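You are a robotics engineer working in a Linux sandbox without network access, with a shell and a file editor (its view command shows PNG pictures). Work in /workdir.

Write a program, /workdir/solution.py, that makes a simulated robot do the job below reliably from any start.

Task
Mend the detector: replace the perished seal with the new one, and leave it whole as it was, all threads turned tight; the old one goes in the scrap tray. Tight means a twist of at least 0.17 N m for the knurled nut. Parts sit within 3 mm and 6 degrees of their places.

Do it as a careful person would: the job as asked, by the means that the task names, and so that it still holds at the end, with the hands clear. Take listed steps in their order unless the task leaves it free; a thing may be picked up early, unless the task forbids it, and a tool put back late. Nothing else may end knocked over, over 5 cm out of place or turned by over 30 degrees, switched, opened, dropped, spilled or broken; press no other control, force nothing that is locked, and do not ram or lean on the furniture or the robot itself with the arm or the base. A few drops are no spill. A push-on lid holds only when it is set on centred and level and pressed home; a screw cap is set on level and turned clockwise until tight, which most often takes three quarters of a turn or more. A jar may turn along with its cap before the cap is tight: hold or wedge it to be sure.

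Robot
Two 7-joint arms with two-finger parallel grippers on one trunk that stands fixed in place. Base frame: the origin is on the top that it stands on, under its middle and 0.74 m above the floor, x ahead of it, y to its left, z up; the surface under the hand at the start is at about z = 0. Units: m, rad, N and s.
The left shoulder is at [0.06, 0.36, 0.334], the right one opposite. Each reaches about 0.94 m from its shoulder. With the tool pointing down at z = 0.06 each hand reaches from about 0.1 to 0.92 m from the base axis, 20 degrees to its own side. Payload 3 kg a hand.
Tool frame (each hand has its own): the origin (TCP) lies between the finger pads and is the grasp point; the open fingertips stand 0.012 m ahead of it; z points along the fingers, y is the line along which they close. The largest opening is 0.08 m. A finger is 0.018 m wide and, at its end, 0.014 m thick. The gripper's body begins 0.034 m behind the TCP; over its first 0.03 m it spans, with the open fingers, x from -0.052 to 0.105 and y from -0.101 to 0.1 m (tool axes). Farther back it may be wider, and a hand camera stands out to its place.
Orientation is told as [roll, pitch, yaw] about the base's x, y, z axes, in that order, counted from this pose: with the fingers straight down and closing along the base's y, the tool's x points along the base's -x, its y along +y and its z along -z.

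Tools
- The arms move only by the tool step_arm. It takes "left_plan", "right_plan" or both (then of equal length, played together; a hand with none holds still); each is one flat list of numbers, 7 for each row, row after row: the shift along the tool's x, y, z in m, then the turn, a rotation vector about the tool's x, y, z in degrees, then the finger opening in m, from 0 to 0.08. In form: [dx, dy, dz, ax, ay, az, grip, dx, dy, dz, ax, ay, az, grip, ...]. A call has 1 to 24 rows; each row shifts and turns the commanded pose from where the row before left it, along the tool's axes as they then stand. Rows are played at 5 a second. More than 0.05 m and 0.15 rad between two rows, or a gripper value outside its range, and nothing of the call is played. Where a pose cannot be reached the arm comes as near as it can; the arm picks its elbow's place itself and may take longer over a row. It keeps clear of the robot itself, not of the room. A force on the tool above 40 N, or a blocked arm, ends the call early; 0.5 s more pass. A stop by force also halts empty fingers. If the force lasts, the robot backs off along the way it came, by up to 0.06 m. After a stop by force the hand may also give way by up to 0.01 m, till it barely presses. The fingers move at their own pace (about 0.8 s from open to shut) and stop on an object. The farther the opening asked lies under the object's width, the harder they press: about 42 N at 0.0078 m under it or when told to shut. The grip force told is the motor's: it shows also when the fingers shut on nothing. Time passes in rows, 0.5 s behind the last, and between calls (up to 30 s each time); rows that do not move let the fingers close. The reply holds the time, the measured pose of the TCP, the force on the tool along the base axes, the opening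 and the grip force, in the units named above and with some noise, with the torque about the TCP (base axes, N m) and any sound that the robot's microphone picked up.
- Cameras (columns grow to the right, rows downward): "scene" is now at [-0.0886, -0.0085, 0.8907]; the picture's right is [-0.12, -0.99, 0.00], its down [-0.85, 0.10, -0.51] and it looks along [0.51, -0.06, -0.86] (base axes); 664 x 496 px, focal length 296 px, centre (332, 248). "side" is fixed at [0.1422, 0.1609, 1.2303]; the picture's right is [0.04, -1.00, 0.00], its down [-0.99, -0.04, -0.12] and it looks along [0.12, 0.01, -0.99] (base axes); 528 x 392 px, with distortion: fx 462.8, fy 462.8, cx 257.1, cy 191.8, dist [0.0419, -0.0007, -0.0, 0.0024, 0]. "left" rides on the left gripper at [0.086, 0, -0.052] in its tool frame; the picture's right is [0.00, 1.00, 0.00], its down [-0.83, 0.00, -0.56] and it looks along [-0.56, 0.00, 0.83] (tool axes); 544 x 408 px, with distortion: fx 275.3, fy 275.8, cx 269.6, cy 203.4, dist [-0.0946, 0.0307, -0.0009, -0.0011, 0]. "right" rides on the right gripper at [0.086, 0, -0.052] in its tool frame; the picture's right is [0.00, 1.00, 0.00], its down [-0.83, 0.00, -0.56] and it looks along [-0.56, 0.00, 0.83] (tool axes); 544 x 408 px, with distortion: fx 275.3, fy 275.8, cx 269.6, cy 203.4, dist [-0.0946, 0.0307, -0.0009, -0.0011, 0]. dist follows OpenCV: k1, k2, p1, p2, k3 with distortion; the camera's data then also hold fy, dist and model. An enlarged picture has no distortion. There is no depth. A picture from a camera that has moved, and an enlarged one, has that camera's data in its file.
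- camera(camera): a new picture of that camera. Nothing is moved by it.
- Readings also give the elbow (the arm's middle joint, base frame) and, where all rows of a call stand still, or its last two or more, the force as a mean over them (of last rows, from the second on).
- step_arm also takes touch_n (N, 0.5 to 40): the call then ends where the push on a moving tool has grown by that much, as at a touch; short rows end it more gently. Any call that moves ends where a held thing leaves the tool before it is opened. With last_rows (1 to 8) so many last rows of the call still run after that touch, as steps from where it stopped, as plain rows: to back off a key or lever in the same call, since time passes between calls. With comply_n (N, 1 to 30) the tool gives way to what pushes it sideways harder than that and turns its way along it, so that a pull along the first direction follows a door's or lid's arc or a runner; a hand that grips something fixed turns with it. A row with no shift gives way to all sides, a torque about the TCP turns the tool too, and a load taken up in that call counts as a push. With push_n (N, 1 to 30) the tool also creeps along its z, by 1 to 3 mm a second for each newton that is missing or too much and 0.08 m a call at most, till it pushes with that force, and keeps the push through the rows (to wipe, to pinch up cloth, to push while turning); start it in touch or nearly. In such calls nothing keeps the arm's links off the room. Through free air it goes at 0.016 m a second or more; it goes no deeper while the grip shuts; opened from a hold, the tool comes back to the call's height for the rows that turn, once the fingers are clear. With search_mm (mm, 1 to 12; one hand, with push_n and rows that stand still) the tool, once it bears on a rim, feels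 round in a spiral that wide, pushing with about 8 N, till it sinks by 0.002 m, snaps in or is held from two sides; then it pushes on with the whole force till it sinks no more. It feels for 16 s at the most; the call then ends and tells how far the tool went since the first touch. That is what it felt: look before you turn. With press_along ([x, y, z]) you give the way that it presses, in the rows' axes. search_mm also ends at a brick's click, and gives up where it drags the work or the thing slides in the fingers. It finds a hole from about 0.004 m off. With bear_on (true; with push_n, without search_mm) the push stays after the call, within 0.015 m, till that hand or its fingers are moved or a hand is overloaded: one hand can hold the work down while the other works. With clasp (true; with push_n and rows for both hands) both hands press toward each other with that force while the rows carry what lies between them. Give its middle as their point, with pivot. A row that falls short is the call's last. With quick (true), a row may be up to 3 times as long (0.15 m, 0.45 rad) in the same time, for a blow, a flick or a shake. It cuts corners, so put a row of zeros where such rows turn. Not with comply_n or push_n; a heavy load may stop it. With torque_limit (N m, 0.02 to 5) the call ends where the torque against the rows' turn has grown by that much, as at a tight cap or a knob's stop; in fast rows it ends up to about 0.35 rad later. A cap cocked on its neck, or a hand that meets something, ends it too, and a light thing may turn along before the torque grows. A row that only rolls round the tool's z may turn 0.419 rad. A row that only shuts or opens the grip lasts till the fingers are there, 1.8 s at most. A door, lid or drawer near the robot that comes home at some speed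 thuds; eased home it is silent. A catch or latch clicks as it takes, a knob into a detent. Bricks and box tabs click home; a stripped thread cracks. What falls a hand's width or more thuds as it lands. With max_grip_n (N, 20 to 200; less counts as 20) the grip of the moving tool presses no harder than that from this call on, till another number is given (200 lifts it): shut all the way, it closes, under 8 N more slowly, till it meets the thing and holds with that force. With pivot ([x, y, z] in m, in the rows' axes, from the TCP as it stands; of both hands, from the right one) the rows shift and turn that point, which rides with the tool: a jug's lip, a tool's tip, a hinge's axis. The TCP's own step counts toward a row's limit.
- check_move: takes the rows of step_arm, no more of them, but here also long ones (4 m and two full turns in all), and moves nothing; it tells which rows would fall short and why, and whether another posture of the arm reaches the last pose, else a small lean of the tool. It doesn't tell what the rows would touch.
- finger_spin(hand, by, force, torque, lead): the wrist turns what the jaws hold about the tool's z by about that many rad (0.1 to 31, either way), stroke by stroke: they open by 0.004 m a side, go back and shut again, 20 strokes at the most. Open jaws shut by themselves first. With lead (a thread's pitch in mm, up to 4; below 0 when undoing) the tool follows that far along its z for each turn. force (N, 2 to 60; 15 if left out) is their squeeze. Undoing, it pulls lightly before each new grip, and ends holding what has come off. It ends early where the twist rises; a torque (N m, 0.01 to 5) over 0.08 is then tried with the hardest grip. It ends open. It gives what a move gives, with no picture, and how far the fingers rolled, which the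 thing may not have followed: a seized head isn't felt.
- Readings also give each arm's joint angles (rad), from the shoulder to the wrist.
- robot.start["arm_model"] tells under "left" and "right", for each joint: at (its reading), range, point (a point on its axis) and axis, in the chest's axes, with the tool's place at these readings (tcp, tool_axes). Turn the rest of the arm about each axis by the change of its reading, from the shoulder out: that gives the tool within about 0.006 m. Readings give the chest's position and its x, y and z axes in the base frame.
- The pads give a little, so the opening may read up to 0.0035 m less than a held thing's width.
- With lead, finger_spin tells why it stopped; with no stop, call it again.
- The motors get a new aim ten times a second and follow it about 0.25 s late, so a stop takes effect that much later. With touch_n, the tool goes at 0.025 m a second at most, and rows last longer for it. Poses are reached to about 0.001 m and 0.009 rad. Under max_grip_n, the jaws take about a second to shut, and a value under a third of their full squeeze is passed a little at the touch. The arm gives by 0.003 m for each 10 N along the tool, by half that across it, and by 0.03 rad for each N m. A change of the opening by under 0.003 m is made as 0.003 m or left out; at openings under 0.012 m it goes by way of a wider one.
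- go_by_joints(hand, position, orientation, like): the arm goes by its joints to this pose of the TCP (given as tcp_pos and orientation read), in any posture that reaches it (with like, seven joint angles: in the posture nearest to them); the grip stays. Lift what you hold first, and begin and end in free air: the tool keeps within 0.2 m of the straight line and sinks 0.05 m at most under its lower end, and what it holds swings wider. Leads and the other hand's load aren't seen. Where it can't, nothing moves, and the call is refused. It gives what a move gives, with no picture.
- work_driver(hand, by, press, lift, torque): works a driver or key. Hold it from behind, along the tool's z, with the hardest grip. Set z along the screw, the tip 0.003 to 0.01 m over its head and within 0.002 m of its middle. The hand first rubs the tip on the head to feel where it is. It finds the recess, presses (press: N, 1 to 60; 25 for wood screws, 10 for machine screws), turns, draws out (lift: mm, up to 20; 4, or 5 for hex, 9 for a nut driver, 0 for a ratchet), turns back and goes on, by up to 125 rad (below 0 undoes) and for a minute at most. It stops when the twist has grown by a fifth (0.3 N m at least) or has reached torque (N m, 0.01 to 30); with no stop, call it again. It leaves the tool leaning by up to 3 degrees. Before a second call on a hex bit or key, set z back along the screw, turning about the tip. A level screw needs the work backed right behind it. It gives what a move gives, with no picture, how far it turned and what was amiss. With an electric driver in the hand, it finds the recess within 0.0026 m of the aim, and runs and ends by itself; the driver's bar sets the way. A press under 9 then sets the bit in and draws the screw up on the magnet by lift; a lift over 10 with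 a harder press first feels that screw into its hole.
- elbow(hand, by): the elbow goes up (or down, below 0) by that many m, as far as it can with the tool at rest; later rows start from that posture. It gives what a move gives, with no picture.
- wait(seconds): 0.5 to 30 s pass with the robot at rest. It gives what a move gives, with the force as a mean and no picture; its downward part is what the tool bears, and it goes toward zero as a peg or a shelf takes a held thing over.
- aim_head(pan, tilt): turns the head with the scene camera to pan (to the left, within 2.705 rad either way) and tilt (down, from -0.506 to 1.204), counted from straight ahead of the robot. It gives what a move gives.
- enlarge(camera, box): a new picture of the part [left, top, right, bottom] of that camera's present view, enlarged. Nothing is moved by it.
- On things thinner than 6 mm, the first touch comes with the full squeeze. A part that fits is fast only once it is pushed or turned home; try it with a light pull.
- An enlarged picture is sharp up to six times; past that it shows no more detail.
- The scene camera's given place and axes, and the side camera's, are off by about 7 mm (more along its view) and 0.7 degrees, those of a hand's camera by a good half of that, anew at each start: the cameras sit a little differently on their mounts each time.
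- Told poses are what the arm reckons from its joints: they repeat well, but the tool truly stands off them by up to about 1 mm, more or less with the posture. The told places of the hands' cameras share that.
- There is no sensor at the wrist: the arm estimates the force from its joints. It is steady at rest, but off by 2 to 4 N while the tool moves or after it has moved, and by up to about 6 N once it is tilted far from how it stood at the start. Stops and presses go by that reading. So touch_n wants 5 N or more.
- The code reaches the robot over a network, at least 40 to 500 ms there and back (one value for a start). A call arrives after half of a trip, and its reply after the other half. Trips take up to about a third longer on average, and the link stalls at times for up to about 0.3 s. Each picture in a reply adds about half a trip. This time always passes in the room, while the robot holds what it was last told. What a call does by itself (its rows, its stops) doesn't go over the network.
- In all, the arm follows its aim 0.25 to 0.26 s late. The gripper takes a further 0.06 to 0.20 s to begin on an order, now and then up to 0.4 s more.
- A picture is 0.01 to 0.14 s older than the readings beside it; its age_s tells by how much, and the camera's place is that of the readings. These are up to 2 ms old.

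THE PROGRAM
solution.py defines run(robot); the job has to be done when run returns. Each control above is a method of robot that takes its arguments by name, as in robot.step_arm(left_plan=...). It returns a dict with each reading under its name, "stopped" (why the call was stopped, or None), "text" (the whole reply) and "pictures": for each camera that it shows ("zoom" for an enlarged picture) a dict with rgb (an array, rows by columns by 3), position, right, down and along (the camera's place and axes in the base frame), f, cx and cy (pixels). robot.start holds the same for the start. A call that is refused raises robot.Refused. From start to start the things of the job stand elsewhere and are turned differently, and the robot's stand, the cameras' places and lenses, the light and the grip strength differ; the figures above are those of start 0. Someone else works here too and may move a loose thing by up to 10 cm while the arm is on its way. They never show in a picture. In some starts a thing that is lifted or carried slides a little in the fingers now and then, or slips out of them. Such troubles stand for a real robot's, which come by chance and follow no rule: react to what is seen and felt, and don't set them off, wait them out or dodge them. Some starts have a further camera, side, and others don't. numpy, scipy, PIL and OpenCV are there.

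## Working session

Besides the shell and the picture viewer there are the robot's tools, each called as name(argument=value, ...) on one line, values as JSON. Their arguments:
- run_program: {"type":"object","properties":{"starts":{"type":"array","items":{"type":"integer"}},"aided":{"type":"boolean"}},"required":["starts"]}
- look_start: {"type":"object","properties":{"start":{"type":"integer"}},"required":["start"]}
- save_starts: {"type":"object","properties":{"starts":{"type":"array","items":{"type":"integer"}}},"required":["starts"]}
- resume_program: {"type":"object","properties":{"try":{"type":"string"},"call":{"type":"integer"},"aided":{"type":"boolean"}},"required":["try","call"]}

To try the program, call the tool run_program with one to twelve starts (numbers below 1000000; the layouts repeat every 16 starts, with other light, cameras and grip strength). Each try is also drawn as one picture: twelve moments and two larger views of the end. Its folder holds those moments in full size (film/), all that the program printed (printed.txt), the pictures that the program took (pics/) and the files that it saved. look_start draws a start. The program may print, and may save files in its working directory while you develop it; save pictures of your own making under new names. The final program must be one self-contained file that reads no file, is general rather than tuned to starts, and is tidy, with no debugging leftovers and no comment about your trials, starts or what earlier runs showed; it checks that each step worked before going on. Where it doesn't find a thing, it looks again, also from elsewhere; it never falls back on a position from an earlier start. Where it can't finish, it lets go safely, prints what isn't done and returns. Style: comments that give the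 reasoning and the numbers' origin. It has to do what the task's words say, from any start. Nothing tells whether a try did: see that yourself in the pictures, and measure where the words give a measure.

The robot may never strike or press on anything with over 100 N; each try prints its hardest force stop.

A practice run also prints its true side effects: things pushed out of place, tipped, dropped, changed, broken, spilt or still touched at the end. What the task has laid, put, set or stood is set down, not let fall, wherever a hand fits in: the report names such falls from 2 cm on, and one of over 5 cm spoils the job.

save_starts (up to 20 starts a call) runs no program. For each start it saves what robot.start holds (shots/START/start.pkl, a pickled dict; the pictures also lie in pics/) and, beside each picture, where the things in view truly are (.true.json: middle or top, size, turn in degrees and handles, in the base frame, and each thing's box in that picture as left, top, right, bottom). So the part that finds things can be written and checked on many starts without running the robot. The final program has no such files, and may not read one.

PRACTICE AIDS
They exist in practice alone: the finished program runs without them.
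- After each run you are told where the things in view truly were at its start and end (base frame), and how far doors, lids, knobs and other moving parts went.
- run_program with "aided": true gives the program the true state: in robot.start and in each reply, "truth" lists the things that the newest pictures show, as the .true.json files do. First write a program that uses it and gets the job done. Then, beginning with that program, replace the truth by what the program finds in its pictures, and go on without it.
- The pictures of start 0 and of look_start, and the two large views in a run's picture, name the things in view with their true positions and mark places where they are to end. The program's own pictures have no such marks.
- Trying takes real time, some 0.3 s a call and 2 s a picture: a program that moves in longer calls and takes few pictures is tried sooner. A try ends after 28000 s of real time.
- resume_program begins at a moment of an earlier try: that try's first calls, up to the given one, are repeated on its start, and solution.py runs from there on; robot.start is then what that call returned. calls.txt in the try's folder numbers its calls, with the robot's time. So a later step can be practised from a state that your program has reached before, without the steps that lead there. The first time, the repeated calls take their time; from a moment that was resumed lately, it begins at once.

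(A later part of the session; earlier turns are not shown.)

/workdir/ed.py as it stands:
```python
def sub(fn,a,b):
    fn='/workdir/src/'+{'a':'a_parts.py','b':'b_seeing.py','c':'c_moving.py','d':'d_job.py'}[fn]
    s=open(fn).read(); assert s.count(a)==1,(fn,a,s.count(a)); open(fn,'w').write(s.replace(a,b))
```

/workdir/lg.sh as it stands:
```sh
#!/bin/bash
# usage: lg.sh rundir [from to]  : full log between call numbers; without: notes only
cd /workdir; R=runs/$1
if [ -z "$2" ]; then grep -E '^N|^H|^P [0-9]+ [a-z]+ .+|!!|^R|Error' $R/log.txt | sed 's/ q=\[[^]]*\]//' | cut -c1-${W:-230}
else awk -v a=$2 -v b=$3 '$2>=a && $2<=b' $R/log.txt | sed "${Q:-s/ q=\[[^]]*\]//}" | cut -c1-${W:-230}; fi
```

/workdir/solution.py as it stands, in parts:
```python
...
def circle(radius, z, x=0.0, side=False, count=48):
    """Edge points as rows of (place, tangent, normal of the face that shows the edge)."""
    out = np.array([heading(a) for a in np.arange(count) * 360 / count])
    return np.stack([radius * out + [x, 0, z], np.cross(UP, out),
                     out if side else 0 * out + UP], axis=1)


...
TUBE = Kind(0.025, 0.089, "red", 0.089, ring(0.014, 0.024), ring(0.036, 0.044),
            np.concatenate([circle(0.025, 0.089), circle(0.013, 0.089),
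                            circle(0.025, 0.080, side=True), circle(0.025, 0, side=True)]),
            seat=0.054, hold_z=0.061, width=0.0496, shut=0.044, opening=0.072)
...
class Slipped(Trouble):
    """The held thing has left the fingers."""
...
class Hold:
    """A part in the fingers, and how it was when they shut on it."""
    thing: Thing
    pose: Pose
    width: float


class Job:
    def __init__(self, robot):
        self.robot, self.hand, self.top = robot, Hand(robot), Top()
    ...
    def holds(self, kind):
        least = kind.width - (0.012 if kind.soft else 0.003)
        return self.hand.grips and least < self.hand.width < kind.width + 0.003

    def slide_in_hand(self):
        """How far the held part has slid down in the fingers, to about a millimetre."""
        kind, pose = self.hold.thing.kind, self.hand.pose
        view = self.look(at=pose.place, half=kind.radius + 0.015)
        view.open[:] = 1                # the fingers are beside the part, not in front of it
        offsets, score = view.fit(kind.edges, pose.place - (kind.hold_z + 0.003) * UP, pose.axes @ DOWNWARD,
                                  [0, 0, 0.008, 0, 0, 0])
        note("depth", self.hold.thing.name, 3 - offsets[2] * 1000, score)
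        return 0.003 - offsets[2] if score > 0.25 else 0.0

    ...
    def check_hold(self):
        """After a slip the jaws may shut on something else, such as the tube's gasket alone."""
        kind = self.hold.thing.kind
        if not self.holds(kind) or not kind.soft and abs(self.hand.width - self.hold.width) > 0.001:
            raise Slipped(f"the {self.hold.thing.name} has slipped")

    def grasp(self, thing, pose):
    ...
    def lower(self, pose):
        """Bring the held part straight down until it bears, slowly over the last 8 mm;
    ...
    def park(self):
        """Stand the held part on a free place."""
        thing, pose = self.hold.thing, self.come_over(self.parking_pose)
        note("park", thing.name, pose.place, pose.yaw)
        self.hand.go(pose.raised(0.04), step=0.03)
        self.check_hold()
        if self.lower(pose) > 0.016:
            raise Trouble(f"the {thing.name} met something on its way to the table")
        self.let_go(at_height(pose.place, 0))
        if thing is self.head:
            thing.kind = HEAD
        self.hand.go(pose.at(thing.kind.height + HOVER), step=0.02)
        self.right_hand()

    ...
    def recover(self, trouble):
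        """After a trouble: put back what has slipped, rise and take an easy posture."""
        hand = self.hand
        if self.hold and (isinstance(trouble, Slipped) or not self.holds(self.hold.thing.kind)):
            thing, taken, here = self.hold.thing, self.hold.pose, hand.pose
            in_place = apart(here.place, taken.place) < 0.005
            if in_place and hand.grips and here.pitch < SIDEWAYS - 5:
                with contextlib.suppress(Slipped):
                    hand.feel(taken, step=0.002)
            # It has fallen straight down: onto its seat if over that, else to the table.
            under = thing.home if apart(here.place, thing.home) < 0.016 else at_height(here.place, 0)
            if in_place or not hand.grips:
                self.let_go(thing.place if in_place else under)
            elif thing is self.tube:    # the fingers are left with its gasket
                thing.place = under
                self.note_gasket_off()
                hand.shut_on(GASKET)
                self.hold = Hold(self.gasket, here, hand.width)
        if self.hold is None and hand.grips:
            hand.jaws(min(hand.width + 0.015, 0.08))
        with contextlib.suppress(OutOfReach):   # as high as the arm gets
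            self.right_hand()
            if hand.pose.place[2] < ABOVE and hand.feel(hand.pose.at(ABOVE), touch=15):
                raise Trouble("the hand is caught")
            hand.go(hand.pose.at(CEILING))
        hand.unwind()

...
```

```bash
cd /workdir; ./lg.sh 105_start81 | cut -c1-200
```

```text
P 1 right float[235 140 73] seal[235 140 48] tube[412 90 40]y-74 gasket[413 90 82] head[486 -10 21]y-96 nut[409 -85 8] nut[360 41 8] old[255 -235 10] tray[252 -234 4]y-127 tray[252 -234 11]y-127
N 9 t=541.7 close sight tube [0.4102 0.0916 0.    ] (([0.4134 0.0906 0.    ] 0 0.9004 ))
N 15 t=553.0 STEP tube
P 16 right tube[412 89 40]y-74 gasket[433 110 189]
H 16 sight tube [29.8 4.3 138.9] tilt 0 w 45.4
N 16 t=553.0 TROUBLE the sight tube has slipped 
N 20 t=562.0 STEP tube
P 24 right gasket[235 -11 214]
H 24 top gasket [0.8 -0.5 0.7] tilt 0 w 45.4
N 24 t=566.8 park top gasket [ 0.2351 -0.0099  0.018 ] 78.42
N 27 t=574.8 above top gasket 0.0003
P 33 right gasket[235 -11 8]
N 35 t=585.8 close sight tube [0.4335 0.1104 0.    ] (([0.4127 0.0895 0.    ] 0 0.6613 BARE))
N 41 t=592.4 close sight tube [0.4127 0.0895 0.    ] (([0.4125 0.0894 0.    ] 0 0.6559 BARE))
N 47 t=600.6 close top gasket [ 0.2351 -0.0099  0.    ] (([ 0.2354 -0.0105  0.    ] 0 0.9951 ))
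P 58 right gasket[413 90 213]
H 58 top gasket [0.5 0.4 0.5] tilt 0 w 45.9
P 60 right gasket[412 89 168]
H 60 top gasket [0.1 -0.3 0.9] tilt 0 w 45.9
N 60 t=618.2 close sight tube [0.4125 0.0894 0.    ] (([0.4126 0.0895 0.    ] 0 0.681 BARE))
N 63 t=624.6 above top gasket 0.0007
P 66 right gasket[413 89 82]
N 66 t=627.3 close sight tube [0.4126 0.0895 0.    ] (([0.4125 0.0892 0.    ] 0 0.9306 ))
P 75 right tube[235 141 230]y-90 gasket[235 140 272]
H 75 sight tube [-1.1 -0.1 -0.2] tilt 0 w 49.1
N 75 t=642.1 depth sight tube -1.302 0.6346
N 79 t=651.8 above sight tube 0.001102
N 79 t=651.8 seated sight tube [-0.0001 -0.0001  0.0011]
P 82 right tube[236 140 94]y-90 gasket[235 140 136]
N 82 t=655.1 sits sight tube [0.5054 0.1057 0.    ] 0 0.9827 1
```

```bash
cd /workdir; ./final.sh; diff final_v1.py.bak solution.py
```

```text
False 1833 lines
133d132
< FALLEN = (NUT_OVER, NUT_ON_SIDE)
148a148,156
> # When the tube slips, the fingers may strip the gasket off. That lands with its plug down or up.
> BARE_TUBE = replace(TUBE, colour="grey", face_z=0.080, face=ring(0, 0.025),
>                     edges=np.concatenate([circle(0.025, 0.080), circle(0.022, 0.080)]))
> # It is rubber: at the tube's opening it gives by 0.005 and pushes back with 7 N.
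> GASKET = replace(TUBE, height=0.015, face_z=0.015, hold_z=0.018, soft=True, width=0.046, edges=np.concatenate(
>     [circle(0.025, 0.015), circle(0.013, 0.015), circle(0.025, 0.006, side=True)]))
> GASKET_OVER = replace(GASKET, hold_z=0.0165, edges=np.concatenate(
>     [circle(0.025, 0.009), circle(0.021, 0.015), circle(0.013, 0.015), circle(0.025, 0, side=True)]))
> FALLEN = (NUT_OVER, NUT_ON_SIDE, GASKET_OVER)
355a364,370
>     def refine_loose(self, seen):
>         """A loose thing as its edges place it, lying the way that suits them best."""
>         if seen.kind is NUT:
>             return self.refine_nut(seen)
>         kinds = (GASKET, GASKET_OVER) if seen.kind in (GASKET, GASKET_OVER) else [seen.kind]
>         return max((self.refine(replace(seen, kind=kind)) for kind in kinds), key=lambda way: way.score)
> 
538,539c553,554
<         """Whether something is between the pads: empty jaws read 0.1 N, a soft seal 3 N."""
<         return self.now["right_grip_force"] > 1.2 and self.width > 0.005
---
>         """Whether something is between the pads: empty jaws read 0.1 N, a soft seal 1 to 4 N."""
>         return self.now["right_grip_force"] > 0.6 and self.width > 0.005
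756a772
> TOPPLING = 80.0         # 102 degrees on from the first of those; the gasket topples from 96 on
790a807
>         self.gasket = Thing("top gasket", GASKET)       # a thing of its own only while off the tube
840a858
>         kinds = (TUBE, BARE_TUBE) if thing is self.tube else [thing.kind]
842c860
<                  else view.spot(thing.kind, near, reach))
---
>                  else [c for kind in kinds for c in view.spot(kind, near, reach)])
844,845c862,863
<         # The perished seal has almost the table's colour, so its edges must show as well.
<         return [c for c in found if thing.kind is not OLD_SEAL or view.refine(c).score > 0.5]
---
>         # The perished seal and the clear tube have little colour, so their edges must show as well.
>         return [c for c in found if c.kind not in (OLD_SEAL, BARE_TUBE) or view.refine(c).score > 0.5]
862c880,881
<         counts as moved if its place shows bare table and its like stands near by."""
---
>         counts as moved if its place shows bare table and its like stands near by. The bare
>         tube is too faint for that test."""
865c884
<             if thing.place[2] > 0:
---
>             if thing.place[2] > 0 or thing.kind is BARE_TUBE:
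867c886
<             found = self.candidates(view, thing, thing.place, 0.13)
---
>             found = [c for c in self.candidates(view, thing, thing.place, 0.13) if c.kind is not BARE_TUBE]
894,895c913,914
<             # Leaning back, the camera hangs lower and would see the top too flat.
<             self.hand.go(pose.at(top[2] + HOVER * (2 if pose.pitch < -5 else 1)), step=0.03)
---
>             # Leaning back, the camera hangs lower and would see the top too flat; a held part hides it.
>             self.hand.go(pose.at(top[2] + HOVER * (2 if pose.pitch < -5 or self.hold else 1)), step=0.03)
897,898c916
<             refine = view.refine_nut if thing in self.nuts else view.refine
<             found = [refine(seen) for seen in self.candidates(view, thing, thing.place, 0.05)]
---
>             found = [view.refine_loose(seen) for seen in self.candidates(view, thing, thing.place, 0.05)]
923c941,943
<                 for guess in sorted(found, key=lambda c: apart(c.place, last) - c.score)[:3]:
---
>                 # Any grey patch matches the bare tube well, so there only nearness counts.
>                 found.sort(key=lambda c: apart(c.place, last) - (0.5 if c.kind is BARE_TUBE else c.score))
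>                 for guess in found[:3]:
1051c1071
<         only to get at a thing in a tight place, or to tip a fallen nut towards its hub."""
---
>         only to get at a thing in a tight place, or to tip a fallen one the right way up."""
1059c1079,1080
<             for pitch in ((0, *ASLANT) if not tip else TIPPING if kind.round else [TIPPING[int(flipped)]]):
---
>             tips = TIPPING if kind is NUT_OVER else [TIPPING[int(flipped)]]
>             for pitch in (tips if tip else (0, *ASLANT)):
1080a1102,1103
>         if pitch in TIPPING and kind is GASKET_OVER:
>             return Pose(place + 0.05 * UP, yaw, TOPPLING)   # any lower, the palm meets the table
1089c1112
<         # A fallen nut needs room all round for the leaning hand.
---
>         # A fallen part needs room all round for the leaning hand.
1102c1125
<             """A fallen nut may have to be tipped again from there, either way."""
---
>             """A fallen part may have to be tipped again from there, either way."""
1317a1341,1342
>             # It has fallen straight down: onto its seat if over that, else to the table.
>             under = thing.home if apart(here.place, thing.home) < 0.016 else at_height(here.place, 0)
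1319,1320d1343
<                 # It has fallen straight down: onto its seat if over that, else to the table.
<                 under = thing.home if apart(here.place, thing.home) < 0.016 else at_height(here.place, 0)
1321a1345,1349
>             elif thing is self.tube:    # the fingers are left with its gasket
>                 thing.place = under
>                 self.note_gasket_off()
>                 hand.shut_on(GASKET)
>                 self.hold = Hold(self.gasket, here, hand.width)
1475a1504,1506
>             if thing.kind is BARE_TUBE:
>                 self.cap_tube()
>                 continue
1484a1516,1542
>     def note_gasket_off(self):
>         """From now on the gasket is a loose thing, to be looked for round the tube."""
>         self.tube.kind = BARE_TUBE
>         if self.gasket not in self.things:
>             self.gasket.place = self.gasket.home = at_height(self.tube.place, 0)
>             self.things.append(self.gasket)
> 
>     def cap_tube(self):
>         """Put the gasket back on the tube where that stands. The plug has 0.001 of play; if it
>         meets the rim, try again a little aside, since rubbing it there would drag the tube."""
>         hand, gasket, tube = self.hand, self.gasket, self.tube
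>         self.note_gasket_off()
>         self.grasp(gasket, self.take_off(gasket))
>         if not self.close_look(tube):
>             raise Trouble("the sight tube is no longer where it stood")
>         seat = at_height(tube.place, TUBE.height - GASKET.height)
>         for aside in [0] + [0.0016 * heading(way) for way in range(0, 360, 60)]:
>             pose = grasp_pose(GASKET, seat + aside, hand.aim.yaw)
>             hand.settle(pose.raised(0.012))
>             self.check_hold()
>             if self.lower(pose) < 0.003:
>                 self.let_go(seat)
>                 self.things.remove(gasket)
>                 tube.kind = TUBE
>                 return
>         raise Trouble("the top gasket does not go into the sight tube")
> 
1488c1546
<         if thing.on_detector and not self.hold and self.sits(thing):
---
>         if thing.on_detector and not self.hold and thing.kind is not BARE_TUBE and self.sits(thing):
1527,1534c1585,1594
<         gets it there, closing the same way as the one that lost it; the dome passes between."""
<         hand = self.hand
<         pose = Pose(at_height(self.detector.place, 0.092),
<                     self.detector.yaw - 39 * self.stud_side(self.sideways_grasp()))
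<         hand.opening = OLD_SEAL.opening
<         self.come_down_over_float(pose)
<         hand.jaws(0.044)                # any further, a seal that gives way would pinch the float
<         if hand.width > ON_FLOAT:
---
>         gets it there if it closes along the seal's level width; the dome passes between."""
>         hand, side = self.hand, self.stud_side(self.sideways_grasp())
>         for turn in (-39, 39):          # first the same way as the hand that lost it
>             pose = Pose(at_height(self.detector.place, 0.092), self.detector.yaw + turn * side)
>             hand.opening = OLD_SEAL.opening
>             self.come_down_over_float(pose)
>             hand.jaws(0.044)            # any further, a seal that gives way would pinch the float
>             if hand.width > ON_FLOAT:
>                 hand.shut_on(OLD_SEAL)
>             hand.go(pose.at(0.135), step=0.002)
1536,1540c1596,1599
<         hand.go(pose.at(0.135), step=0.002)
<         hand.shut_on(OLD_SEAL)
<         hand.go(pose.at(ABOVE), step=0.01)
<         if hand.grips:
<             self.hold = Hold(self.old_seal, pose, hand.width)
---
>             hand.go(pose.at(ABOVE), step=0.01)
>             if hand.grips:
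>                 self.hold = Hold(self.old_seal, pose, hand.width)
>                 return
1583c1642,1650
<         if not any(self.shut_on_old_seal(pose.raised(rise)) for rise in (0.002, 0.008)):
---
>         felt = False
>         for rise in (0.002, 0.008, 0.012):
>             if self.shut_on_old_seal(pose.raised(rise)):
>                 felt, self.hold = True, Hold(self.old_seal, hand.pose, hand.width)
>                 if not hand.feel(pose.at(0.075), step=0.004, touch=15):
>                     break
>                 # A pad that passes under the seal's high side clamps the fixed spigot.
>                 self.let_go(self.old_seal.home)
>         if not felt:
1586,1588c1653
<         self.hold = Hold(self.old_seal, hand.pose, hand.width)
<         if (hand.feel(pose.at(0.075), step=0.004, touch=15)
<                 or hand.feel(grasp.at(0.09), step=0.004, touch=15) or hand.width < ON_FLOAT):
---
>         if not self.hold or hand.feel(grasp.at(0.09), step=0.004, touch=15) or hand.width < ON_FLOAT:
```

```bash
cd /workdir; python3 - <<'P'
from ed import sub
sub('d','''    pose: Pose
    width: float


class Job''','''    pose: Pose
    width: float
    shifted: bool = False       # it has moved in them since, and may hang by its very top


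class Job''')
sub('d','''        """After a slip the jaws may shut on something else, such as the tube's gasket alone."""
        kind = self.hold.thing.kind
        if not self.holds(kind) or not kind.soft and abs(self.hand.width - self.hold.width) > 0.001:
            raise Slipped(f"the {self.hold.thing.name} has slipped")
''','''        if not self.still_holds():
            raise Slipped(f"the {self.hold.thing.name} has slipped")
''')
sub('d','''    def slide_in_hand(self):''','''    def still_holds(self):
        """After a slip the jaws may shut on something else, such as the tube's gasket alone."""
        hand, kind = self.hand, self.hold.thing.kind
        return self.holds(kind) if kind.soft else hand.grips and abs(hand.width - self.hold.width) <= 0.001

    def slide_in_hand(self):''')
sub('d','''        if self.hold and (isinstance(trouble, Slipped) or not self.holds(self.hold.thing.kind)):''',
'''        if self.hold and (isinstance(trouble, Slipped) or not self.still_holds()):''')
sub('d','''            elif thing is self.tube:    # the fingers are left with its gasket
''','''            elif thing is self.tube and hand.width < GASKET.width + 0.001:      # only its gasket is left
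''')
sub('d','''                self.hold = Hold(self.gasket, here, hand.width)
''','''                self.hold = Hold(self.gasket, here, hand.width)
            else:
                self.hold = Hold(thing, taken, hand.width, shifted=True)
''')
sub('d','''        if self.lower(pose) > 0.016:
''','''        if self.lower(pose) > (0.035 if self.hold.shifted else 0.016):
''')
sub('a','''# It is rubber: at the tube's opening it gives by 0.005 and pushes back with 7 N.
GASKET = replace(TUBE, height=0.015, face_z=0.015, hold_z=0.018, soft=True, width=0.046, edges=np.concatenate(
    [circle(0.025, 0.015), circle(0.013, 0.015), circle(0.025, 0.006, side=True)]))
''','''# It is rubber: asked for the same opening as on the tube, the jaws squash it by 0.004, with 7 N.
GASKET = replace(TUBE, height=0.015, face_z=0.015, hold_z=0.018, soft=True, width=0.046,
                 edges=np.concatenate([circle(0.025, 0.015), circle(0.013, 0.015),
                                       circle(0.025, 0.006, side=True)]))
''')
P
./final.sh; cp solution.py final_v2.py.bak; rm -rf /tmp/src_v2; cp -r src /tmp/src_v2
```

```text
False 1840 lines
```

run_program(starts=[95,96,97,98,99,100,101,102,103,104,105,106])

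```text
start 95: the program ran to its end; ended at 742 s after 382 calls; force stops 0; side effects: none; picture: runs/106_start95/film.png
truly, at the start (base frame, m): detector float middle [0.335, 0.14, 0.073], turned -90.0 degrees; seal middle [0.139, 0.008, 0.006], turned -134.0 degrees; sight tube middle [0.335, 0.14, 0.094], turned -90.0 degrees; vent head middle [0.335, 0.14, 0.164], turned -90.0 degrees; knurled nut middle [0.335, 0.181, 0.163], turned -90.0 degrees; knurled nut middle [0.335, 0.099, 0.163], turned -90.0 degrees; perished seal middle [0.335, 0.14, 0.048], turned -90.0 degrees; scrap tray top [0.291, -0.192, 0.004], turned -57.0 degrees; leaflet middle [0.507, 0.492, 0.133], turned -72.0 degrees
truly, at the end (base frame, m): detector float middle [0.336, 0.139, 0.073], turned -90.0 degrees; seal middle [0.335, 0.14, 0.048], turned -131.0 degrees; sight tube middle [0.335, 0.14, 0.094], turned -89.0 degrees; vent head middle [0.336, 0.139, 0.164], turned -90.0 degrees; knurled nut middle [0.335, 0.181, 0.163], turned 161.0 degrees; knurled nut middle [0.335, 0.099, 0.163], turned 22.0 degrees; perished seal middle [0.291, -0.191, 0.01], turned -102.0 degrees; scrap tray top [0.291, -0.192, 0.004], turned -57.0 degrees; leaflet middle [0.507, 0.492, 0.133], turned -72.0 degrees
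Done: the new seal is in, the perished one in the scrap tray, and both nuts are tight.

start 96: the program ran to its end; ended at 836 s after 437 calls; force stops 0; side effects: none; picture: runs/106_start96/film.png
truly, at the start (base frame, m): detector float middle [0.335, 0.14, 0.073], turned -90.0 degrees; seal middle [0.379, -0.017, 0.006], turned -127.0 degrees; sight tube middle [0.335, 0.14, 0.094], turned -90.0 degrees; vent head middle [0.335, 0.14, 0.164], turned -90.0 degrees; knurled nut middle [0.335, 0.181, 0.163], turned -90.0 degrees; knurled nut middle [0.335, 0.099, 0.163], turned -90.0 degrees; perished seal middle [0.335, 0.14, 0.048], turned -90.0 degrees; scrap tray top [0.459, -0.23, 0.004], turned -122.0 degrees; scrap tray middle [0.459, -0.23, 0.011], turned -122.0 degrees; leaflet middle [0.572, 0.515, 0.133], turned -81.0 degrees
truly, at the end (base frame, m): detector float middle [0.335, 0.139, 0.073], turned -90.0 degrees; seal middle [0.335, 0.14, 0.048], turned -153.0 degrees; sight tube middle [0.335, 0.14, 0.094], turned -86.0 degrees; vent head middle [0.334, 0.14, 0.164], turned -90.0 degrees; knurled nut middle [0.335, 0.181, 0.163], turned -154.0 degrees; knurled nut middle [0.335, 0.099, 0.163], turned 145.0 degrees; perished seal middle [0.463, -0.23, 0.01], turned -77.0 degrees; scrap tray top [0.459, -0.23, 0.004], turned -122.0 degrees; leaflet middle [0.572, 0.515, 0.133], turned -81.0 degrees
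vent head on: the vent head does not go home
Done: the new seal is in, the perished one in the scrap tray, and both nuts are tight.

start 97: the program ran to its end; ended at 831 s after 386 calls; force stops 0; side effects: none; picture: runs/106_start97/film.png
truly, at the start (base frame, m): detector float middle [0.235, 0.14, 0.073], turned -90.0 degrees; seal middle [0.188, -0.008, 0.006], turned 86.0 degrees; sight tube middle [0.235, 0.14, 0.094], turned -90.0 degrees; vent head middle [0.235, 0.14, 0.164], turned -90.0 degrees; knurled nut middle [0.235, 0.181, 0.163], turned -90.0 degrees; knurled nut middle [0.235, 0.099, 0.163], turned -90.0 degrees; perished seal middle [0.235, 0.14, 0.048], turned -90.0 degrees; scrap tray top [0.252, -0.234, 0.004], turned -127.0 degrees; leaflet middle [0.501, 0.371, 0.133], turned -82.0 degrees
truly, at the end (base frame, m): detector float middle [0.236, 0.139, 0.073], turned -90.0 degrees; seal middle [0.235, 0.14, 0.048], turned 66.0 degrees; sight tube middle [0.235, 0.14, 0.094], turned -76.0 degrees; vent head middle [0.235, 0.141, 0.164], turned -90.0 degrees; knurled nut middle [0.235, 0.181, 0.163], turned 121.0 degrees; knurled nut middle [0.235, 0.099, 0.163], turned 52.0 degrees; perished seal middle [0.252, -0.235, 0.01], turned -82.0 degrees; scrap tray top [0.252, -0.234, 0.004], turned -127.0 degrees; leaflet middle [0.501, 0.371, 0.133], turned -82.0 degrees; door lever middle [0.722, 1.011, 0.281], turned to -0.0 degrees (shut 0.0, open 40.0)
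truly, parts that move: door lever turns from 0 (shut) to 40 (open) degrees: -0 at the start, -0 to -0 on the way, -0 at the end
Done: the new seal is in, the perished one in the scrap tray, and both nuts are tight.

start 98: the program ran to its end; ended at 742 s after 388 calls; force stops 0; side effects: none; picture: runs/106_start98/film.png
truly, at the start (base frame, m): detector float middle [0.185, 0.19, 0.073], turned -90.0 degrees; seal middle [0.247, 0.027, 0.006], turned -32.0 degrees; sight tube middle [0.185, 0.19, 0.094], turned -90.0 degrees; vent head middle [0.185, 0.19, 0.164], turned -90.0 degrees; knurled nut middle [0.185, 0.231, 0.163], turned -90.0 degrees; knurled nut middle [0.185, 0.149, 0.163], turned -90.0 degrees; perished seal middle [0.185, 0.19, 0.048], turned -90.0 degrees; scrap tray top [0.235, -0.208, 0.004], turned -103.0 degrees; leaflet middle [0.391, 0.514, 0.133], turned -89.0 degrees
truly, at the end (base frame, m): detector float middle [0.185, 0.19, 0.073], turned -90.0 degrees; seal middle [0.185, 0.19, 0.048], turned -58.0 degrees; sight tube middle [0.186, 0.19, 0.094], turned -78.0 degrees; vent head middle [0.185, 0.19, 0.164], turned -89.0 degrees; knurled nut middle [0.185, 0.231, 0.163], turned 123.0 degrees; knurled nut middle [0.185, 0.149, 0.163], turned 32.0 degrees; perished seal middle [0.234, -0.209, 0.01], turned -57.0 degrees; scrap tray top [0.235, -0.208, 0.004], turned -103.0 degrees; leaflet middle [0.391, 0.514, 0.133], turned -89.0 degrees
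Done: the new seal is in, the perished one in the scrap tray, and both nuts are tight.

start 99: the program ran to its end; ended at 737 s after 382 calls; force stops 0; side effects: none; picture: runs/106_start99/film.png
truly, at the start (base frame, m): detector float middle [0.335, 0.14, 0.073], turned -90.0 degrees; seal middle [0.186, -0.046, 0.006], turned -38.0 degrees; sight tube middle [0.335, 0.14, 0.094], turned -90.0 degrees; vent head middle [0.335, 0.14, 0.164], turned -90.0 degrees; knurled nut middle [0.335, 0.181, 0.163], turned -90.0 degrees; knurled nut middle [0.335, 0.099, 0.163], turned -90.0 degrees; perished seal middle [0.335, 0.14, 0.048], turned -90.0 degrees; scrap tray top [0.31, -0.226, 0.004], turned -92.0 degrees; leaflet middle [0.506, 0.461, 0.133], turned -102.0 degrees
truly, at the end (base frame, m): detector float middle [0.335, 0.139, 0.073], turned -89.0 degrees; seal middle [0.335, 0.14, 0.048], turned -54.0 degrees; sight tube middle [0.335, 0.14, 0.094], turned -90.0 degrees; vent head middle [0.335, 0.14, 0.164], turned -89.0 degrees; knurled nut middle [0.335, 0.181, 0.163], turned 177.0 degrees; knurled nut middle [0.335, 0.099, 0.163], turned -3.0 degrees; perished seal middle [0.31, -0.228, 0.01], turned -47.0 degrees; scrap tray top [0.31, -0.226, 0.004], turned -92.0 degrees; leaflet middle [0.506, 0.461, 0.133], turned -102.0 degrees
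Done: the new seal is in, the perished one in the scrap tray, and both nuts are tight.

start 100: the program ran to its end; ended at 779 s after 390 calls; force stops 0; side effects: none; picture: runs/106_start100/film.png
truly, at the start (base frame, m): detector float middle [0.335, 0.14, 0.073], turned -90.0 degrees; seal middle [0.223, -0.002, 0.006], turned 125.0 degrees; sight tube middle [0.335, 0.14, 0.094], turned -90.0 degrees; vent head middle [0.335, 0.14, 0.164], turned -90.0 degrees; knurled nut middle [0.335, 0.181, 0.163], turned -90.0 degrees; knurled nut middle [0.335, 0.099, 0.163], turned -90.0 degrees; perished seal middle [0.335, 0.14, 0.048], turned -90.0 degrees; scrap tray top [0.459, -0.103, 0.004], turned -64.0 degrees; leaflet middle [0.562, 0.325, 0.133], turned -74.0 degrees; scrap tray middle [0.459, -0.103, 0.011], turned -64.0 degrees
truly, at the end (base frame, m): detector float middle [0.335, 0.14, 0.073], turned -90.0 degrees; seal middle [0.335, 0.14, 0.048], turned 110.0 degrees; sight tube middle [0.335, 0.14, 0.094], turned -85.0 degrees; vent head middle [0.336, 0.14, 0.164], turned -90.0 degrees; knurled nut middle [0.335, 0.181, 0.163], turned 98.0 degrees; knurled nut middle [0.335, 0.099, 0.163], turned 4.0 degrees; perished seal middle [0.462, -0.107, 0.01], turned -109.0 degrees; scrap tray top [0.459, -0.103, 0.004], turned -64.0 degrees; leaflet middle [0.562, 0.325, 0.133], turned -74.0 degrees; scrap tray middle [0.459, -0.103, 0.011], turned -64.0 degrees
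Done: the new seal is in, the perished one in the scrap tray, and both nuts are tight.

start 101: the program ran to its end; ended at 823 s after 429 calls; force stops 0; side effects: none; picture: runs/106_start101/film.png
truly, at the start (base frame, m): detector float middle [0.335, 0.14, 0.073], turned -90.0 degrees; seal middle [0.201, 0.096, 0.006], turned -109.0 degrees; sight tube middle [0.335, 0.14, 0.094], turned -90.0 degrees; vent head middle [0.335, 0.14, 0.164], turned -90.0 degrees; knurled nut middle [0.335, 0.181, 0.163], turned -90.0 degrees; knurled nut middle [0.335, 0.099, 0.163], turned -90.0 degrees; perished seal middle [0.335, 0.14, 0.048], turned -90.0 degrees; scrap tray top [0.238, -0.081, 0.004], turned -129.0 degrees; leaflet middle [0.543, 0.429, 0.133], turned -90.0 degrees
truly, at the end (base frame, m): detector float middle [0.336, 0.139, 0.073], turned -90.0 degrees; seal middle [0.335, 0.141, 0.048], turned -101.0 degrees; sight tube middle [0.335, 0.139, 0.094], turned -69.0 degrees; vent head middle [0.335, 0.14, 0.164], turned -89.0 degrees; knurled nut middle [0.335, 0.181, 0.163], turned 143.0 degrees; knurled nut middle [0.335, 0.099, 0.163], turned 34.0 degrees; perished seal middle [0.238, -0.082, 0.01], turned -81.0 degrees; scrap tray top [0.238, -0.081, 0.004], turned -129.0 degrees; scrap tray middle [0.238, -0.081, 0.011], turned -129.0 degrees; leaflet middle [0.543, 0.429, 0.133], turned -90.0 degrees
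sight tube off: a part has slipped out of the fingers
perished seal into the scrap tray: the perished seal does not come up
Done: the new seal is in, the perished one in the scrap tray, and both nuts are tight.

start 102: the program ran to its end; ended at 732 s after 395 calls; force stops 0; side effects: none; picture: runs/106_start102/film.png
truly, at the start (base frame, m): detector float middle [0.335, 0.14, 0.073], turned -90.0 degrees; seal middle [0.353, -0.003, 0.006], turned -176.0 degrees; sight tube middle [0.335, 0.14, 0.094], turned -90.0 degrees; vent head middle [0.335, 0.14, 0.164], turned -90.0 degrees; knurled nut middle [0.335, 0.181, 0.163], turned -90.0 degrees; knurled nut middle [0.335, 0.099, 0.163], turned -90.0 degrees; perished seal middle [0.335, 0.14, 0.048], turned -90.0 degrees; scrap tray top [0.398, -0.196, 0.004], turned -112.0 degrees; leaflet middle [0.502, 0.358, 0.133], turned -83.0 degrees; scrap tray middle [0.398, -0.196, 0.011], turned -112.0 degrees
truly, at the end (base frame, m): detector float middle [0.336, 0.139, 0.073], turned -90.0 degrees; seal middle [0.335, 0.141, 0.048], turned 155.0 degrees; sight tube middle [0.335, 0.14, 0.094], turned -90.0 degrees; vent head middle [0.336, 0.14, 0.164], turned -90.0 degrees; knurled nut middle [0.335, 0.181, 0.163], turned 89.0 degrees; knurled nut middle [0.335, 0.099, 0.163], turned 52.0 degrees; perished seal middle [0.399, -0.197, 0.01], turned -64.0 degrees; scrap tray top [0.398, -0.196, 0.004], turned -112.0 degrees; leaflet middle [0.502, 0.358, 0.133], turned -83.0 degrees
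Done: the new seal is in, the perished one in the scrap tray, and both nuts are tight.

start 103: the program ran to its end; ended at 793 s after 408 calls; force stops 0; side effects: none; picture: runs/106_start103/film.png
truly, at the start (base frame, m): seal middle [0.319, 0.058, 0.006], turned 2.0 degrees; sight tube middle [0.235, 0.09, 0.094], turned -90.0 degrees; vent head middle [0.235, 0.09, 0.164], turned -90.0 degrees; knurled nut middle [0.235, 0.131, 0.163], turned -90.0 degrees; knurled nut middle [0.235, 0.049, 0.163], turned -90.0 degrees; perished seal middle [0.235, 0.09, 0.048], turned -90.0 degrees; scrap tray top [0.356, -0.121, 0.004], turned 94.0 degrees; leaflet middle [0.468, 0.362, 0.133], turned -89.0 degrees
truly, at the end (base frame, m): seal middle [0.235, 0.09, 0.048], turned -34.0 degrees; sight tube middle [0.235, 0.091, 0.094], turned -75.0 degrees; vent head middle [0.236, 0.09, 0.164], turned -90.0 degrees; knurled nut middle [0.235, 0.131, 0.163], turned -118.0 degrees; knurled nut middle [0.235, 0.049, 0.163], turned 31.0 degrees; perished seal middle [0.356, -0.121, 0.01], turned -130.0 degrees; scrap tray top [0.356, -0.121, 0.004], turned 94.0 degrees; door lever middle [0.722, 0.961, 0.281], turned to -0.0 degrees (shut 0.0, open 40.0); scrap tray middle [0.356, -0.121, 0.011], turned 94.0 degrees; leaflet middle [0.468, 0.362, 0.133], turned -89.0 degrees
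truly, parts that move: door lever turns from 0 (shut) to 40 (open) degrees: -0 at the start, -0 to -0 on the way, -0 at the end
Done: the new seal is in, the perished one in the scrap tray, and both nuts are tight.

start 104: the program ran to its end; ended at 775 s after 388 calls; force stops 0; side effects: none; picture: runs/106_start104/film.png
truly, at the start (base frame, m): detector float middle [0.285, 0.19, 0.073], turned -90.0 degrees; seal middle [0.359, -0.008, 0.006], turned -118.0 degrees; sight tube middle [0.285, 0.19, 0.094], turned -90.0 degrees; vent head middle [0.285, 0.19, 0.164], turned -90.0 degrees; knurled nut middle [0.285, 0.231, 0.163], turned -90.0 degrees; knurled nut middle [0.285, 0.149, 0.163], turned -90.0 degrees; perished seal middle [0.285, 0.19, 0.048], turned -90.0 degrees; scrap tray top [0.211, -0.176, 0.004], turned -86.0 degrees; leaflet middle [0.54, 0.567, 0.133], turned -84.0 degrees
truly, at the end (base frame, m): detector float middle [0.285, 0.19, 0.073], turned -90.0 degrees; seal middle [0.285, 0.19, 0.048], turned -163.0 degrees; sight tube middle [0.284, 0.19, 0.094], turned -105.0 degrees; vent head middle [0.285, 0.19, 0.164], turned -90.0 degrees; knurled nut middle [0.285, 0.231, 0.163], turned 84.0 degrees; knurled nut middle [0.285, 0.149, 0.163], turned 45.0 degrees; perished seal middle [0.211, -0.177, 0.01], turned -40.0 degrees; scrap tray top [0.211, -0.176, 0.004], turned -86.0 degrees; leaflet middle [0.54, 0.567, 0.133], turned -84.0 degrees
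Done: the new seal is in, the perished one in the scrap tray, and both nuts are tight.

start 105: the program ran to its end; ended at 928 s after 470 calls; force stops 1, the hardest at 40 N; side effects: none; picture: runs/106_start105/film.png
truly, at the start (base frame, m): seal middle [0.167, -0.024, 0.006], turned -51.0 degrees; sight tube middle [0.135, 0.14, 0.094], turned -90.0 degrees; vent head middle [0.135, 0.14, 0.164], turned -90.0 degrees; knurled nut middle [0.135, 0.181, 0.163], turned -90.0 degrees; knurled nut middle [0.135, 0.099, 0.163], turned -90.0 degrees; perished seal middle [0.135, 0.14, 0.048], turned -90.0 degrees; scrap tray top [0.166, -0.179, 0.004], turned -68.0 degrees; leaflet middle [0.364, 0.443, 0.133], turned -107.0 degrees
truly, at the end (base frame, m): seal middle [0.135, 0.139, 0.048], turned -38.0 degrees; sight tube middle [0.135, 0.139, 0.094], turned -72.0 degrees; vent head middle [0.134, 0.14, 0.164], turned -90.0 degrees; knurled nut middle [0.135, 0.181, 0.163], turned 75.0 degrees; knurled nut middle [0.135, 0.099, 0.163], turned 116.0 degrees; perished seal middle [0.166, -0.179, 0.01], turned -21.0 degrees; scrap tray top [0.166, -0.179, 0.004], turned -68.0 degrees; door lever middle [0.622, 1.011, 0.281], turned to -0.0 degrees (shut 0.0, open 40.0); leaflet middle [0.364, 0.443, 0.133], turned -107.0 degrees; scrap tray middle [0.166, -0.179, 0.011], turned -68.0 degrees
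truly, parts that move: door lever turns from 0 (shut) to 40 (open) degrees: -0 at the start, -0 to -0 on the way, -0 at the end
vent head on: stopped in row 6 (right hand): the force on the tool passed its limit at 40 N (the readings are from after the stop); the commanded pose is now the measured one
Done: the new seal is in, the perished one in the scrap tray, and both nuts are tight.

start 106: the program ran to its end; ended at 898 s after 499 calls; force stops 0; side effects: none; picture: runs/106_start106/film.png
truly, at the start (base frame, m): detector float middle [0.335, 0.14, 0.073], turned -90.0 degrees; seal middle [0.436, 0.147, 0.006], turned -113.0 degrees; sight tube middle [0.335, 0.14, 0.094], turned -90.0 degrees; vent head middle [0.335, 0.14, 0.164], turned -90.0 degrees; knurled nut middle [0.335, 0.181, 0.163], turned -90.0 degrees; knurled nut middle [0.335, 0.099, 0.163], turned -90.0 degrees; perished seal middle [0.335, 0.14, 0.048], turned -90.0 degrees; scrap tray top [0.394, -0.249, 0.004], turned -51.0 degrees; leaflet middle [0.606, 0.392, 0.133], turned -94.0 degrees; scrap tray middle [0.394, -0.249, 0.011], turned -51.0 degrees
truly, at the end (base frame, m): detector float middle [0.335, 0.14, 0.073], turned -90.0 degrees; seal middle [0.336, 0.14, 0.048], turned -128.0 degrees; sight tube middle [0.336, 0.14, 0.094], turned -88.0 degrees; vent head middle [0.335, 0.14, 0.164], turned -90.0 degrees; knurled nut middle [0.335, 0.181, 0.163], turned -34.0 degrees; knurled nut middle [0.335, 0.099, 0.163], turned -33.0 degrees; perished seal middle [0.394, -0.25, 0.01], turned -97.0 degrees; scrap tray top [0.394, -0.249, 0.004], turned -51.0 degrees; leaflet middle [0.606, 0.392, 0.133], turned -94.0 degrees
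vent head on: a part has slipped out of the fingers
second nut on: a part has slipped out of the fingers
second nut on: a part has slipped out of the fingers
Done: the new seal is in, the perished one in the scrap tray, and both nuts are tight.
```

```bash
cd /workdir; ls runs/106_start105 | head -20; cat runs/106_start105/printed.txt; grep -n -i -E "stop|force|go_by" runs/106_start105/calls.txt | head -20; ls runs | grep start89; for r in runs/*start89; do cat $r/printed.txt | cut -c1-200; done
```

```text
calls.txt
film
film.png
pics
printed.txt
solution.py
vent head on: stopped in row 6 (right hand): the force on the tool passed its limit at 40 N (the readings are from after the stop); the commanded pose is now the measured one
Done: the new seal is in, the perished one in the scrap tray, and both nuts are tight.
4:4 6.2 s go_by_joints
302:302 560.1 s go_by_joints
086_start89
Done: the new seal is in, the perished one in the scrap tray, and both nuts are tight.
```

View /workdir/runs/106_start105/film.png

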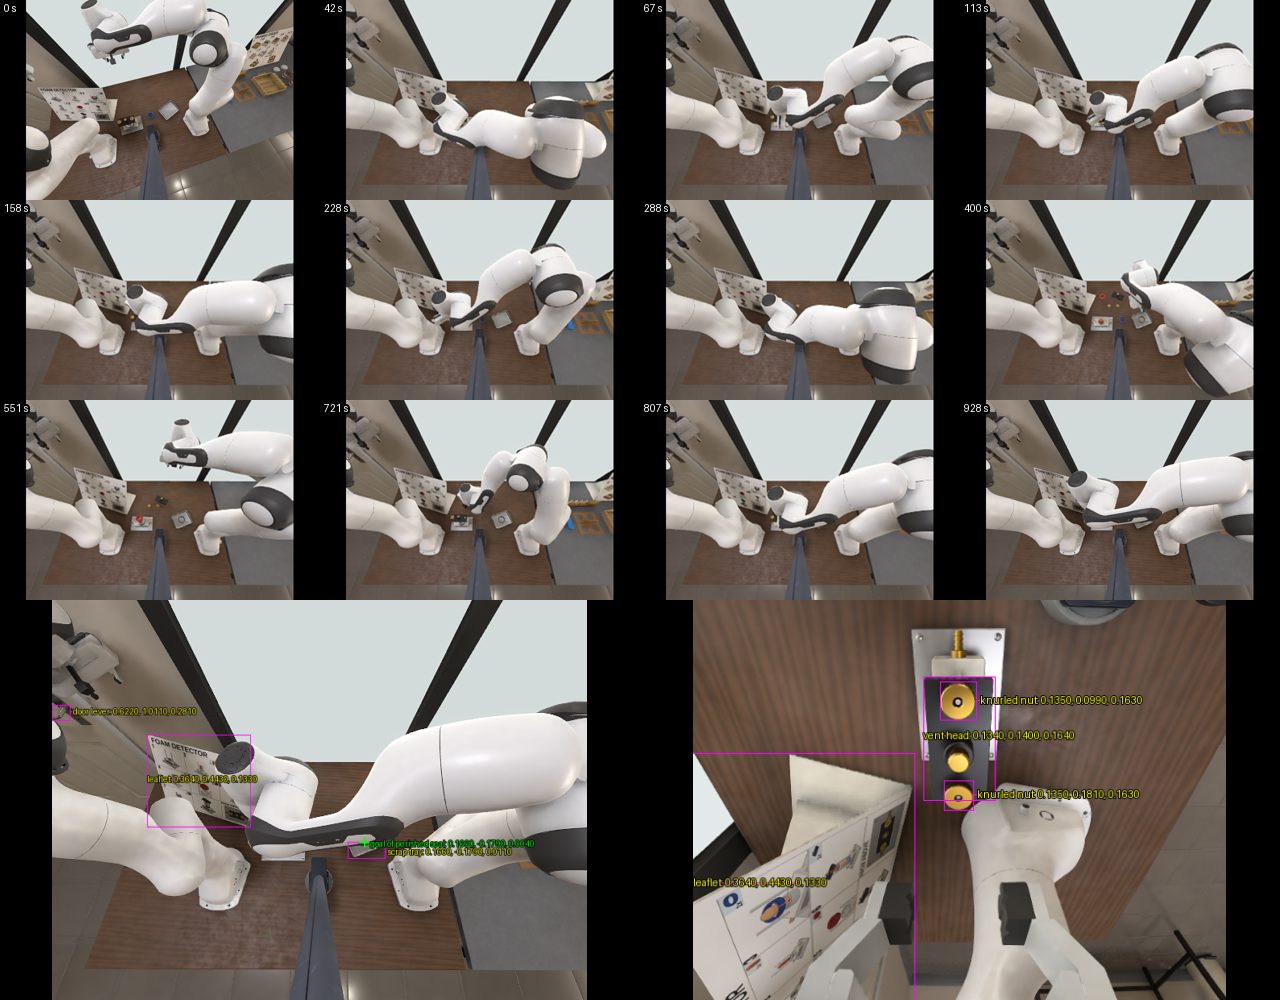

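```bash
cd /workdir; sed -n '280,330p' runs/106_start105/calls.txt | tr '\n' ';'; ls runs/106_start105/pics | grep png | tr '\n' ' '; cat sheet.py; ls runs/106_start105/film
```

```text
280 527.0 s enlarge;281 527.9 s check_move;282 533.2 s step_arm;283 533.6 s enlarge;284 535.4 s aim_head;285 535.6 s enlarge;286 536.0 s enlarge;287 536.8 s check_move;288 542.4 s step_arm;289 542.7 s enlarge;290 544.5 s aim_head;291 544.8 s enlarge;292 545.1 s enlarge;293 546.0 s check_move;294 551.3 s step_arm;295 551.6 s enlarge;296 553.4 s aim_head;297 553.6 s enlarge;298 554.0 s enlarge;299 554.9 s check_move;300 556.9 s step_arm;301 558.0 s step_arm;302 560.1 s go_by_joints;303 560.5 s check_move;304 561.7 s step_arm;305 563.4 s step_arm;306 563.6 s enlarge;307 564.4 s check_move;308 565.7 s step_arm;309 566.0 s enlarge;310 568.1 s step_arm;311 568.4 s enlarge;312 568.9 s check_move;313 570.4 s step_arm;314 571.5 s step_arm;315 573.8 s step_arm;316 575.1 s step_arm;317 577.3 s step_arm;318 578.1 s check_move;319 579.9 s step_arm;320 581.1 s step_arm;321 581.4 s enlarge;322 583.6 s step_arm;323 585.8 s step_arm;324 588.7 s step_arm;325 589.9 s step_arm;326 591.2 s step_arm;327 592.2 s step_arm;328 592.4 s enlarge;329 592.9 s check_move;330 594.8 s step_arm;000_left.png 000_right.png 000_scene.png 000_side.png 002_zoom.png 003_zoom.png 007_zoom.png 008_zoom.png 012_zoom.png 013_zoom.png 015_zoom.png 017_zoom.png 020_zoom.png 022_zoom.png 024_zoom.png 025_zoom.png 094_zoom.png 102_zoom.png 137_zoom.png 145_zoom.png 159_zoom.png 167_zoom.png 182_zoom.png 189_zoom.png 195_zoom.png 201_zoom.png 209_zoom.png 221_zoom.png 223_zoom.png 229_zoom.png 237_zoom.png 239_zoom.png 257_zoom.png 261_zoom.png 264_zoom.png 273_zoom.png 280_zoom.png 284_zoom.png 286_zoom.png 289_zoom.png 293_zoom.png 295_zoom.png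 296_zoom.png 300_zoom.png 302_zoom.png 303_zoom.png 306_zoom.png 308_zoom.png 309_zoom.png 312_zoom.png 314_zoom.png 315_zoom.png 320_zoom.png 322_zoom.png 323_zoom.png 326_zoom.png 328_zoom.png 329_zoom.png 332_zoom.png 334_zoom.png 335_zoom.png 339_zoom.png 341_zoom.png 342_zoom.png 350_zoom.png 353_zoom.png 355_zoom.png 366_zoom.png 373_zoom.png 382_zoom.png 390_zoom.png 394_zoom.png 396_zoom.png 406_zoom.png 425_zoom.png 429_zoom.png 431_zoom.png 441_zoom.png 462_zoom.png 491_zoom.png 506_zoom.png 508_zoom.png 520_zoom.png 522_zoom.png import sys,glob,os
from PIL import Image, ImageDraw
run,lo,hi,out=sys.argv[1],int(sys.argv[2]),int(sys.argv[3]),sys.argv[4]
w=int(sys.argv[5]) if len(sys.argv)>5 else 320
c=1600//w
a=sorted((os.path.basename(p) for p in glob.glob(f'runs/{run}/pics/*zoom.png')),key=lambda n:int(n.split('_')[0]))
names=[n for n in a if lo<=int(n.split('_')[0])<=hi][:c*5]
ims=[]
for n in names:
    im=Image.open(f'runs/{run}/pics/{n}').convert('RGB'); im=im.resize((w,w*3//4))
    ImageDraw.Draw(im).text((3,3),n,fill='yellow'); ims.append(im)
h=ims[0].height
S=Image.new('RGB',(c*w,((len(ims)+c-1)//c)*h))
for i,im in enumerate(ims): S.paste(im,((i%c)*w,(i//c)*h))
S.save(out)
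00_0s.png
01_42s.png
02_67s.png
03_113s.png
04_158s.png
05_228s.png
06_288s.png
07_400s.png
08_551s.png
09_721s.png
10_807s.png
11_928s.png
```

```bash
cd /workdir; python3 sheet.py 106_start105 264 335 /tmp/s.png 320; sed -n '240,282p' runs/106_start105/calls.txt | tr '\n' ';'
```

```text
240 471.0 s check_move;241 471.9 s step_arm;242 474.8 s step_arm;243 475.0 s enlarge;244 477.2 s step_arm;245 477.5 s enlarge;246 479.4 s step_arm;247 482.2 s step_arm;248 482.5 s enlarge;249 482.9 s check_move;250 484.3 s step_arm;251 487.4 s step_arm;252 487.6 s enlarge;253 489.4 s aim_head;254 489.7 s enlarge;255 490.1 s enlarge;256 491.0 s check_move;257 496.4 s step_arm;258 496.6 s enlarge;259 498.4 s aim_head;260 498.7 s enlarge;261 499.1 s enlarge;262 500.0 s check_move;263 504.9 s step_arm;264 505.2 s enlarge;265 507.0 s aim_head;266 507.2 s enlarge;267 507.6 s enlarge;268 508.5 s check_move;269 513.9 s step_arm;270 514.2 s enlarge;271 516.1 s aim_head;272 516.3 s enlarge;273 516.7 s enlarge;274 517.5 s check_move;275 523.1 s step_arm;276 524.3 s step_arm;277 524.6 s enlarge;278 526.4 s aim_head;279 526.6 s enlarge;280 527.0 s enlarge;281 527.9 s check_move;282 533.2 s step_arm;
```

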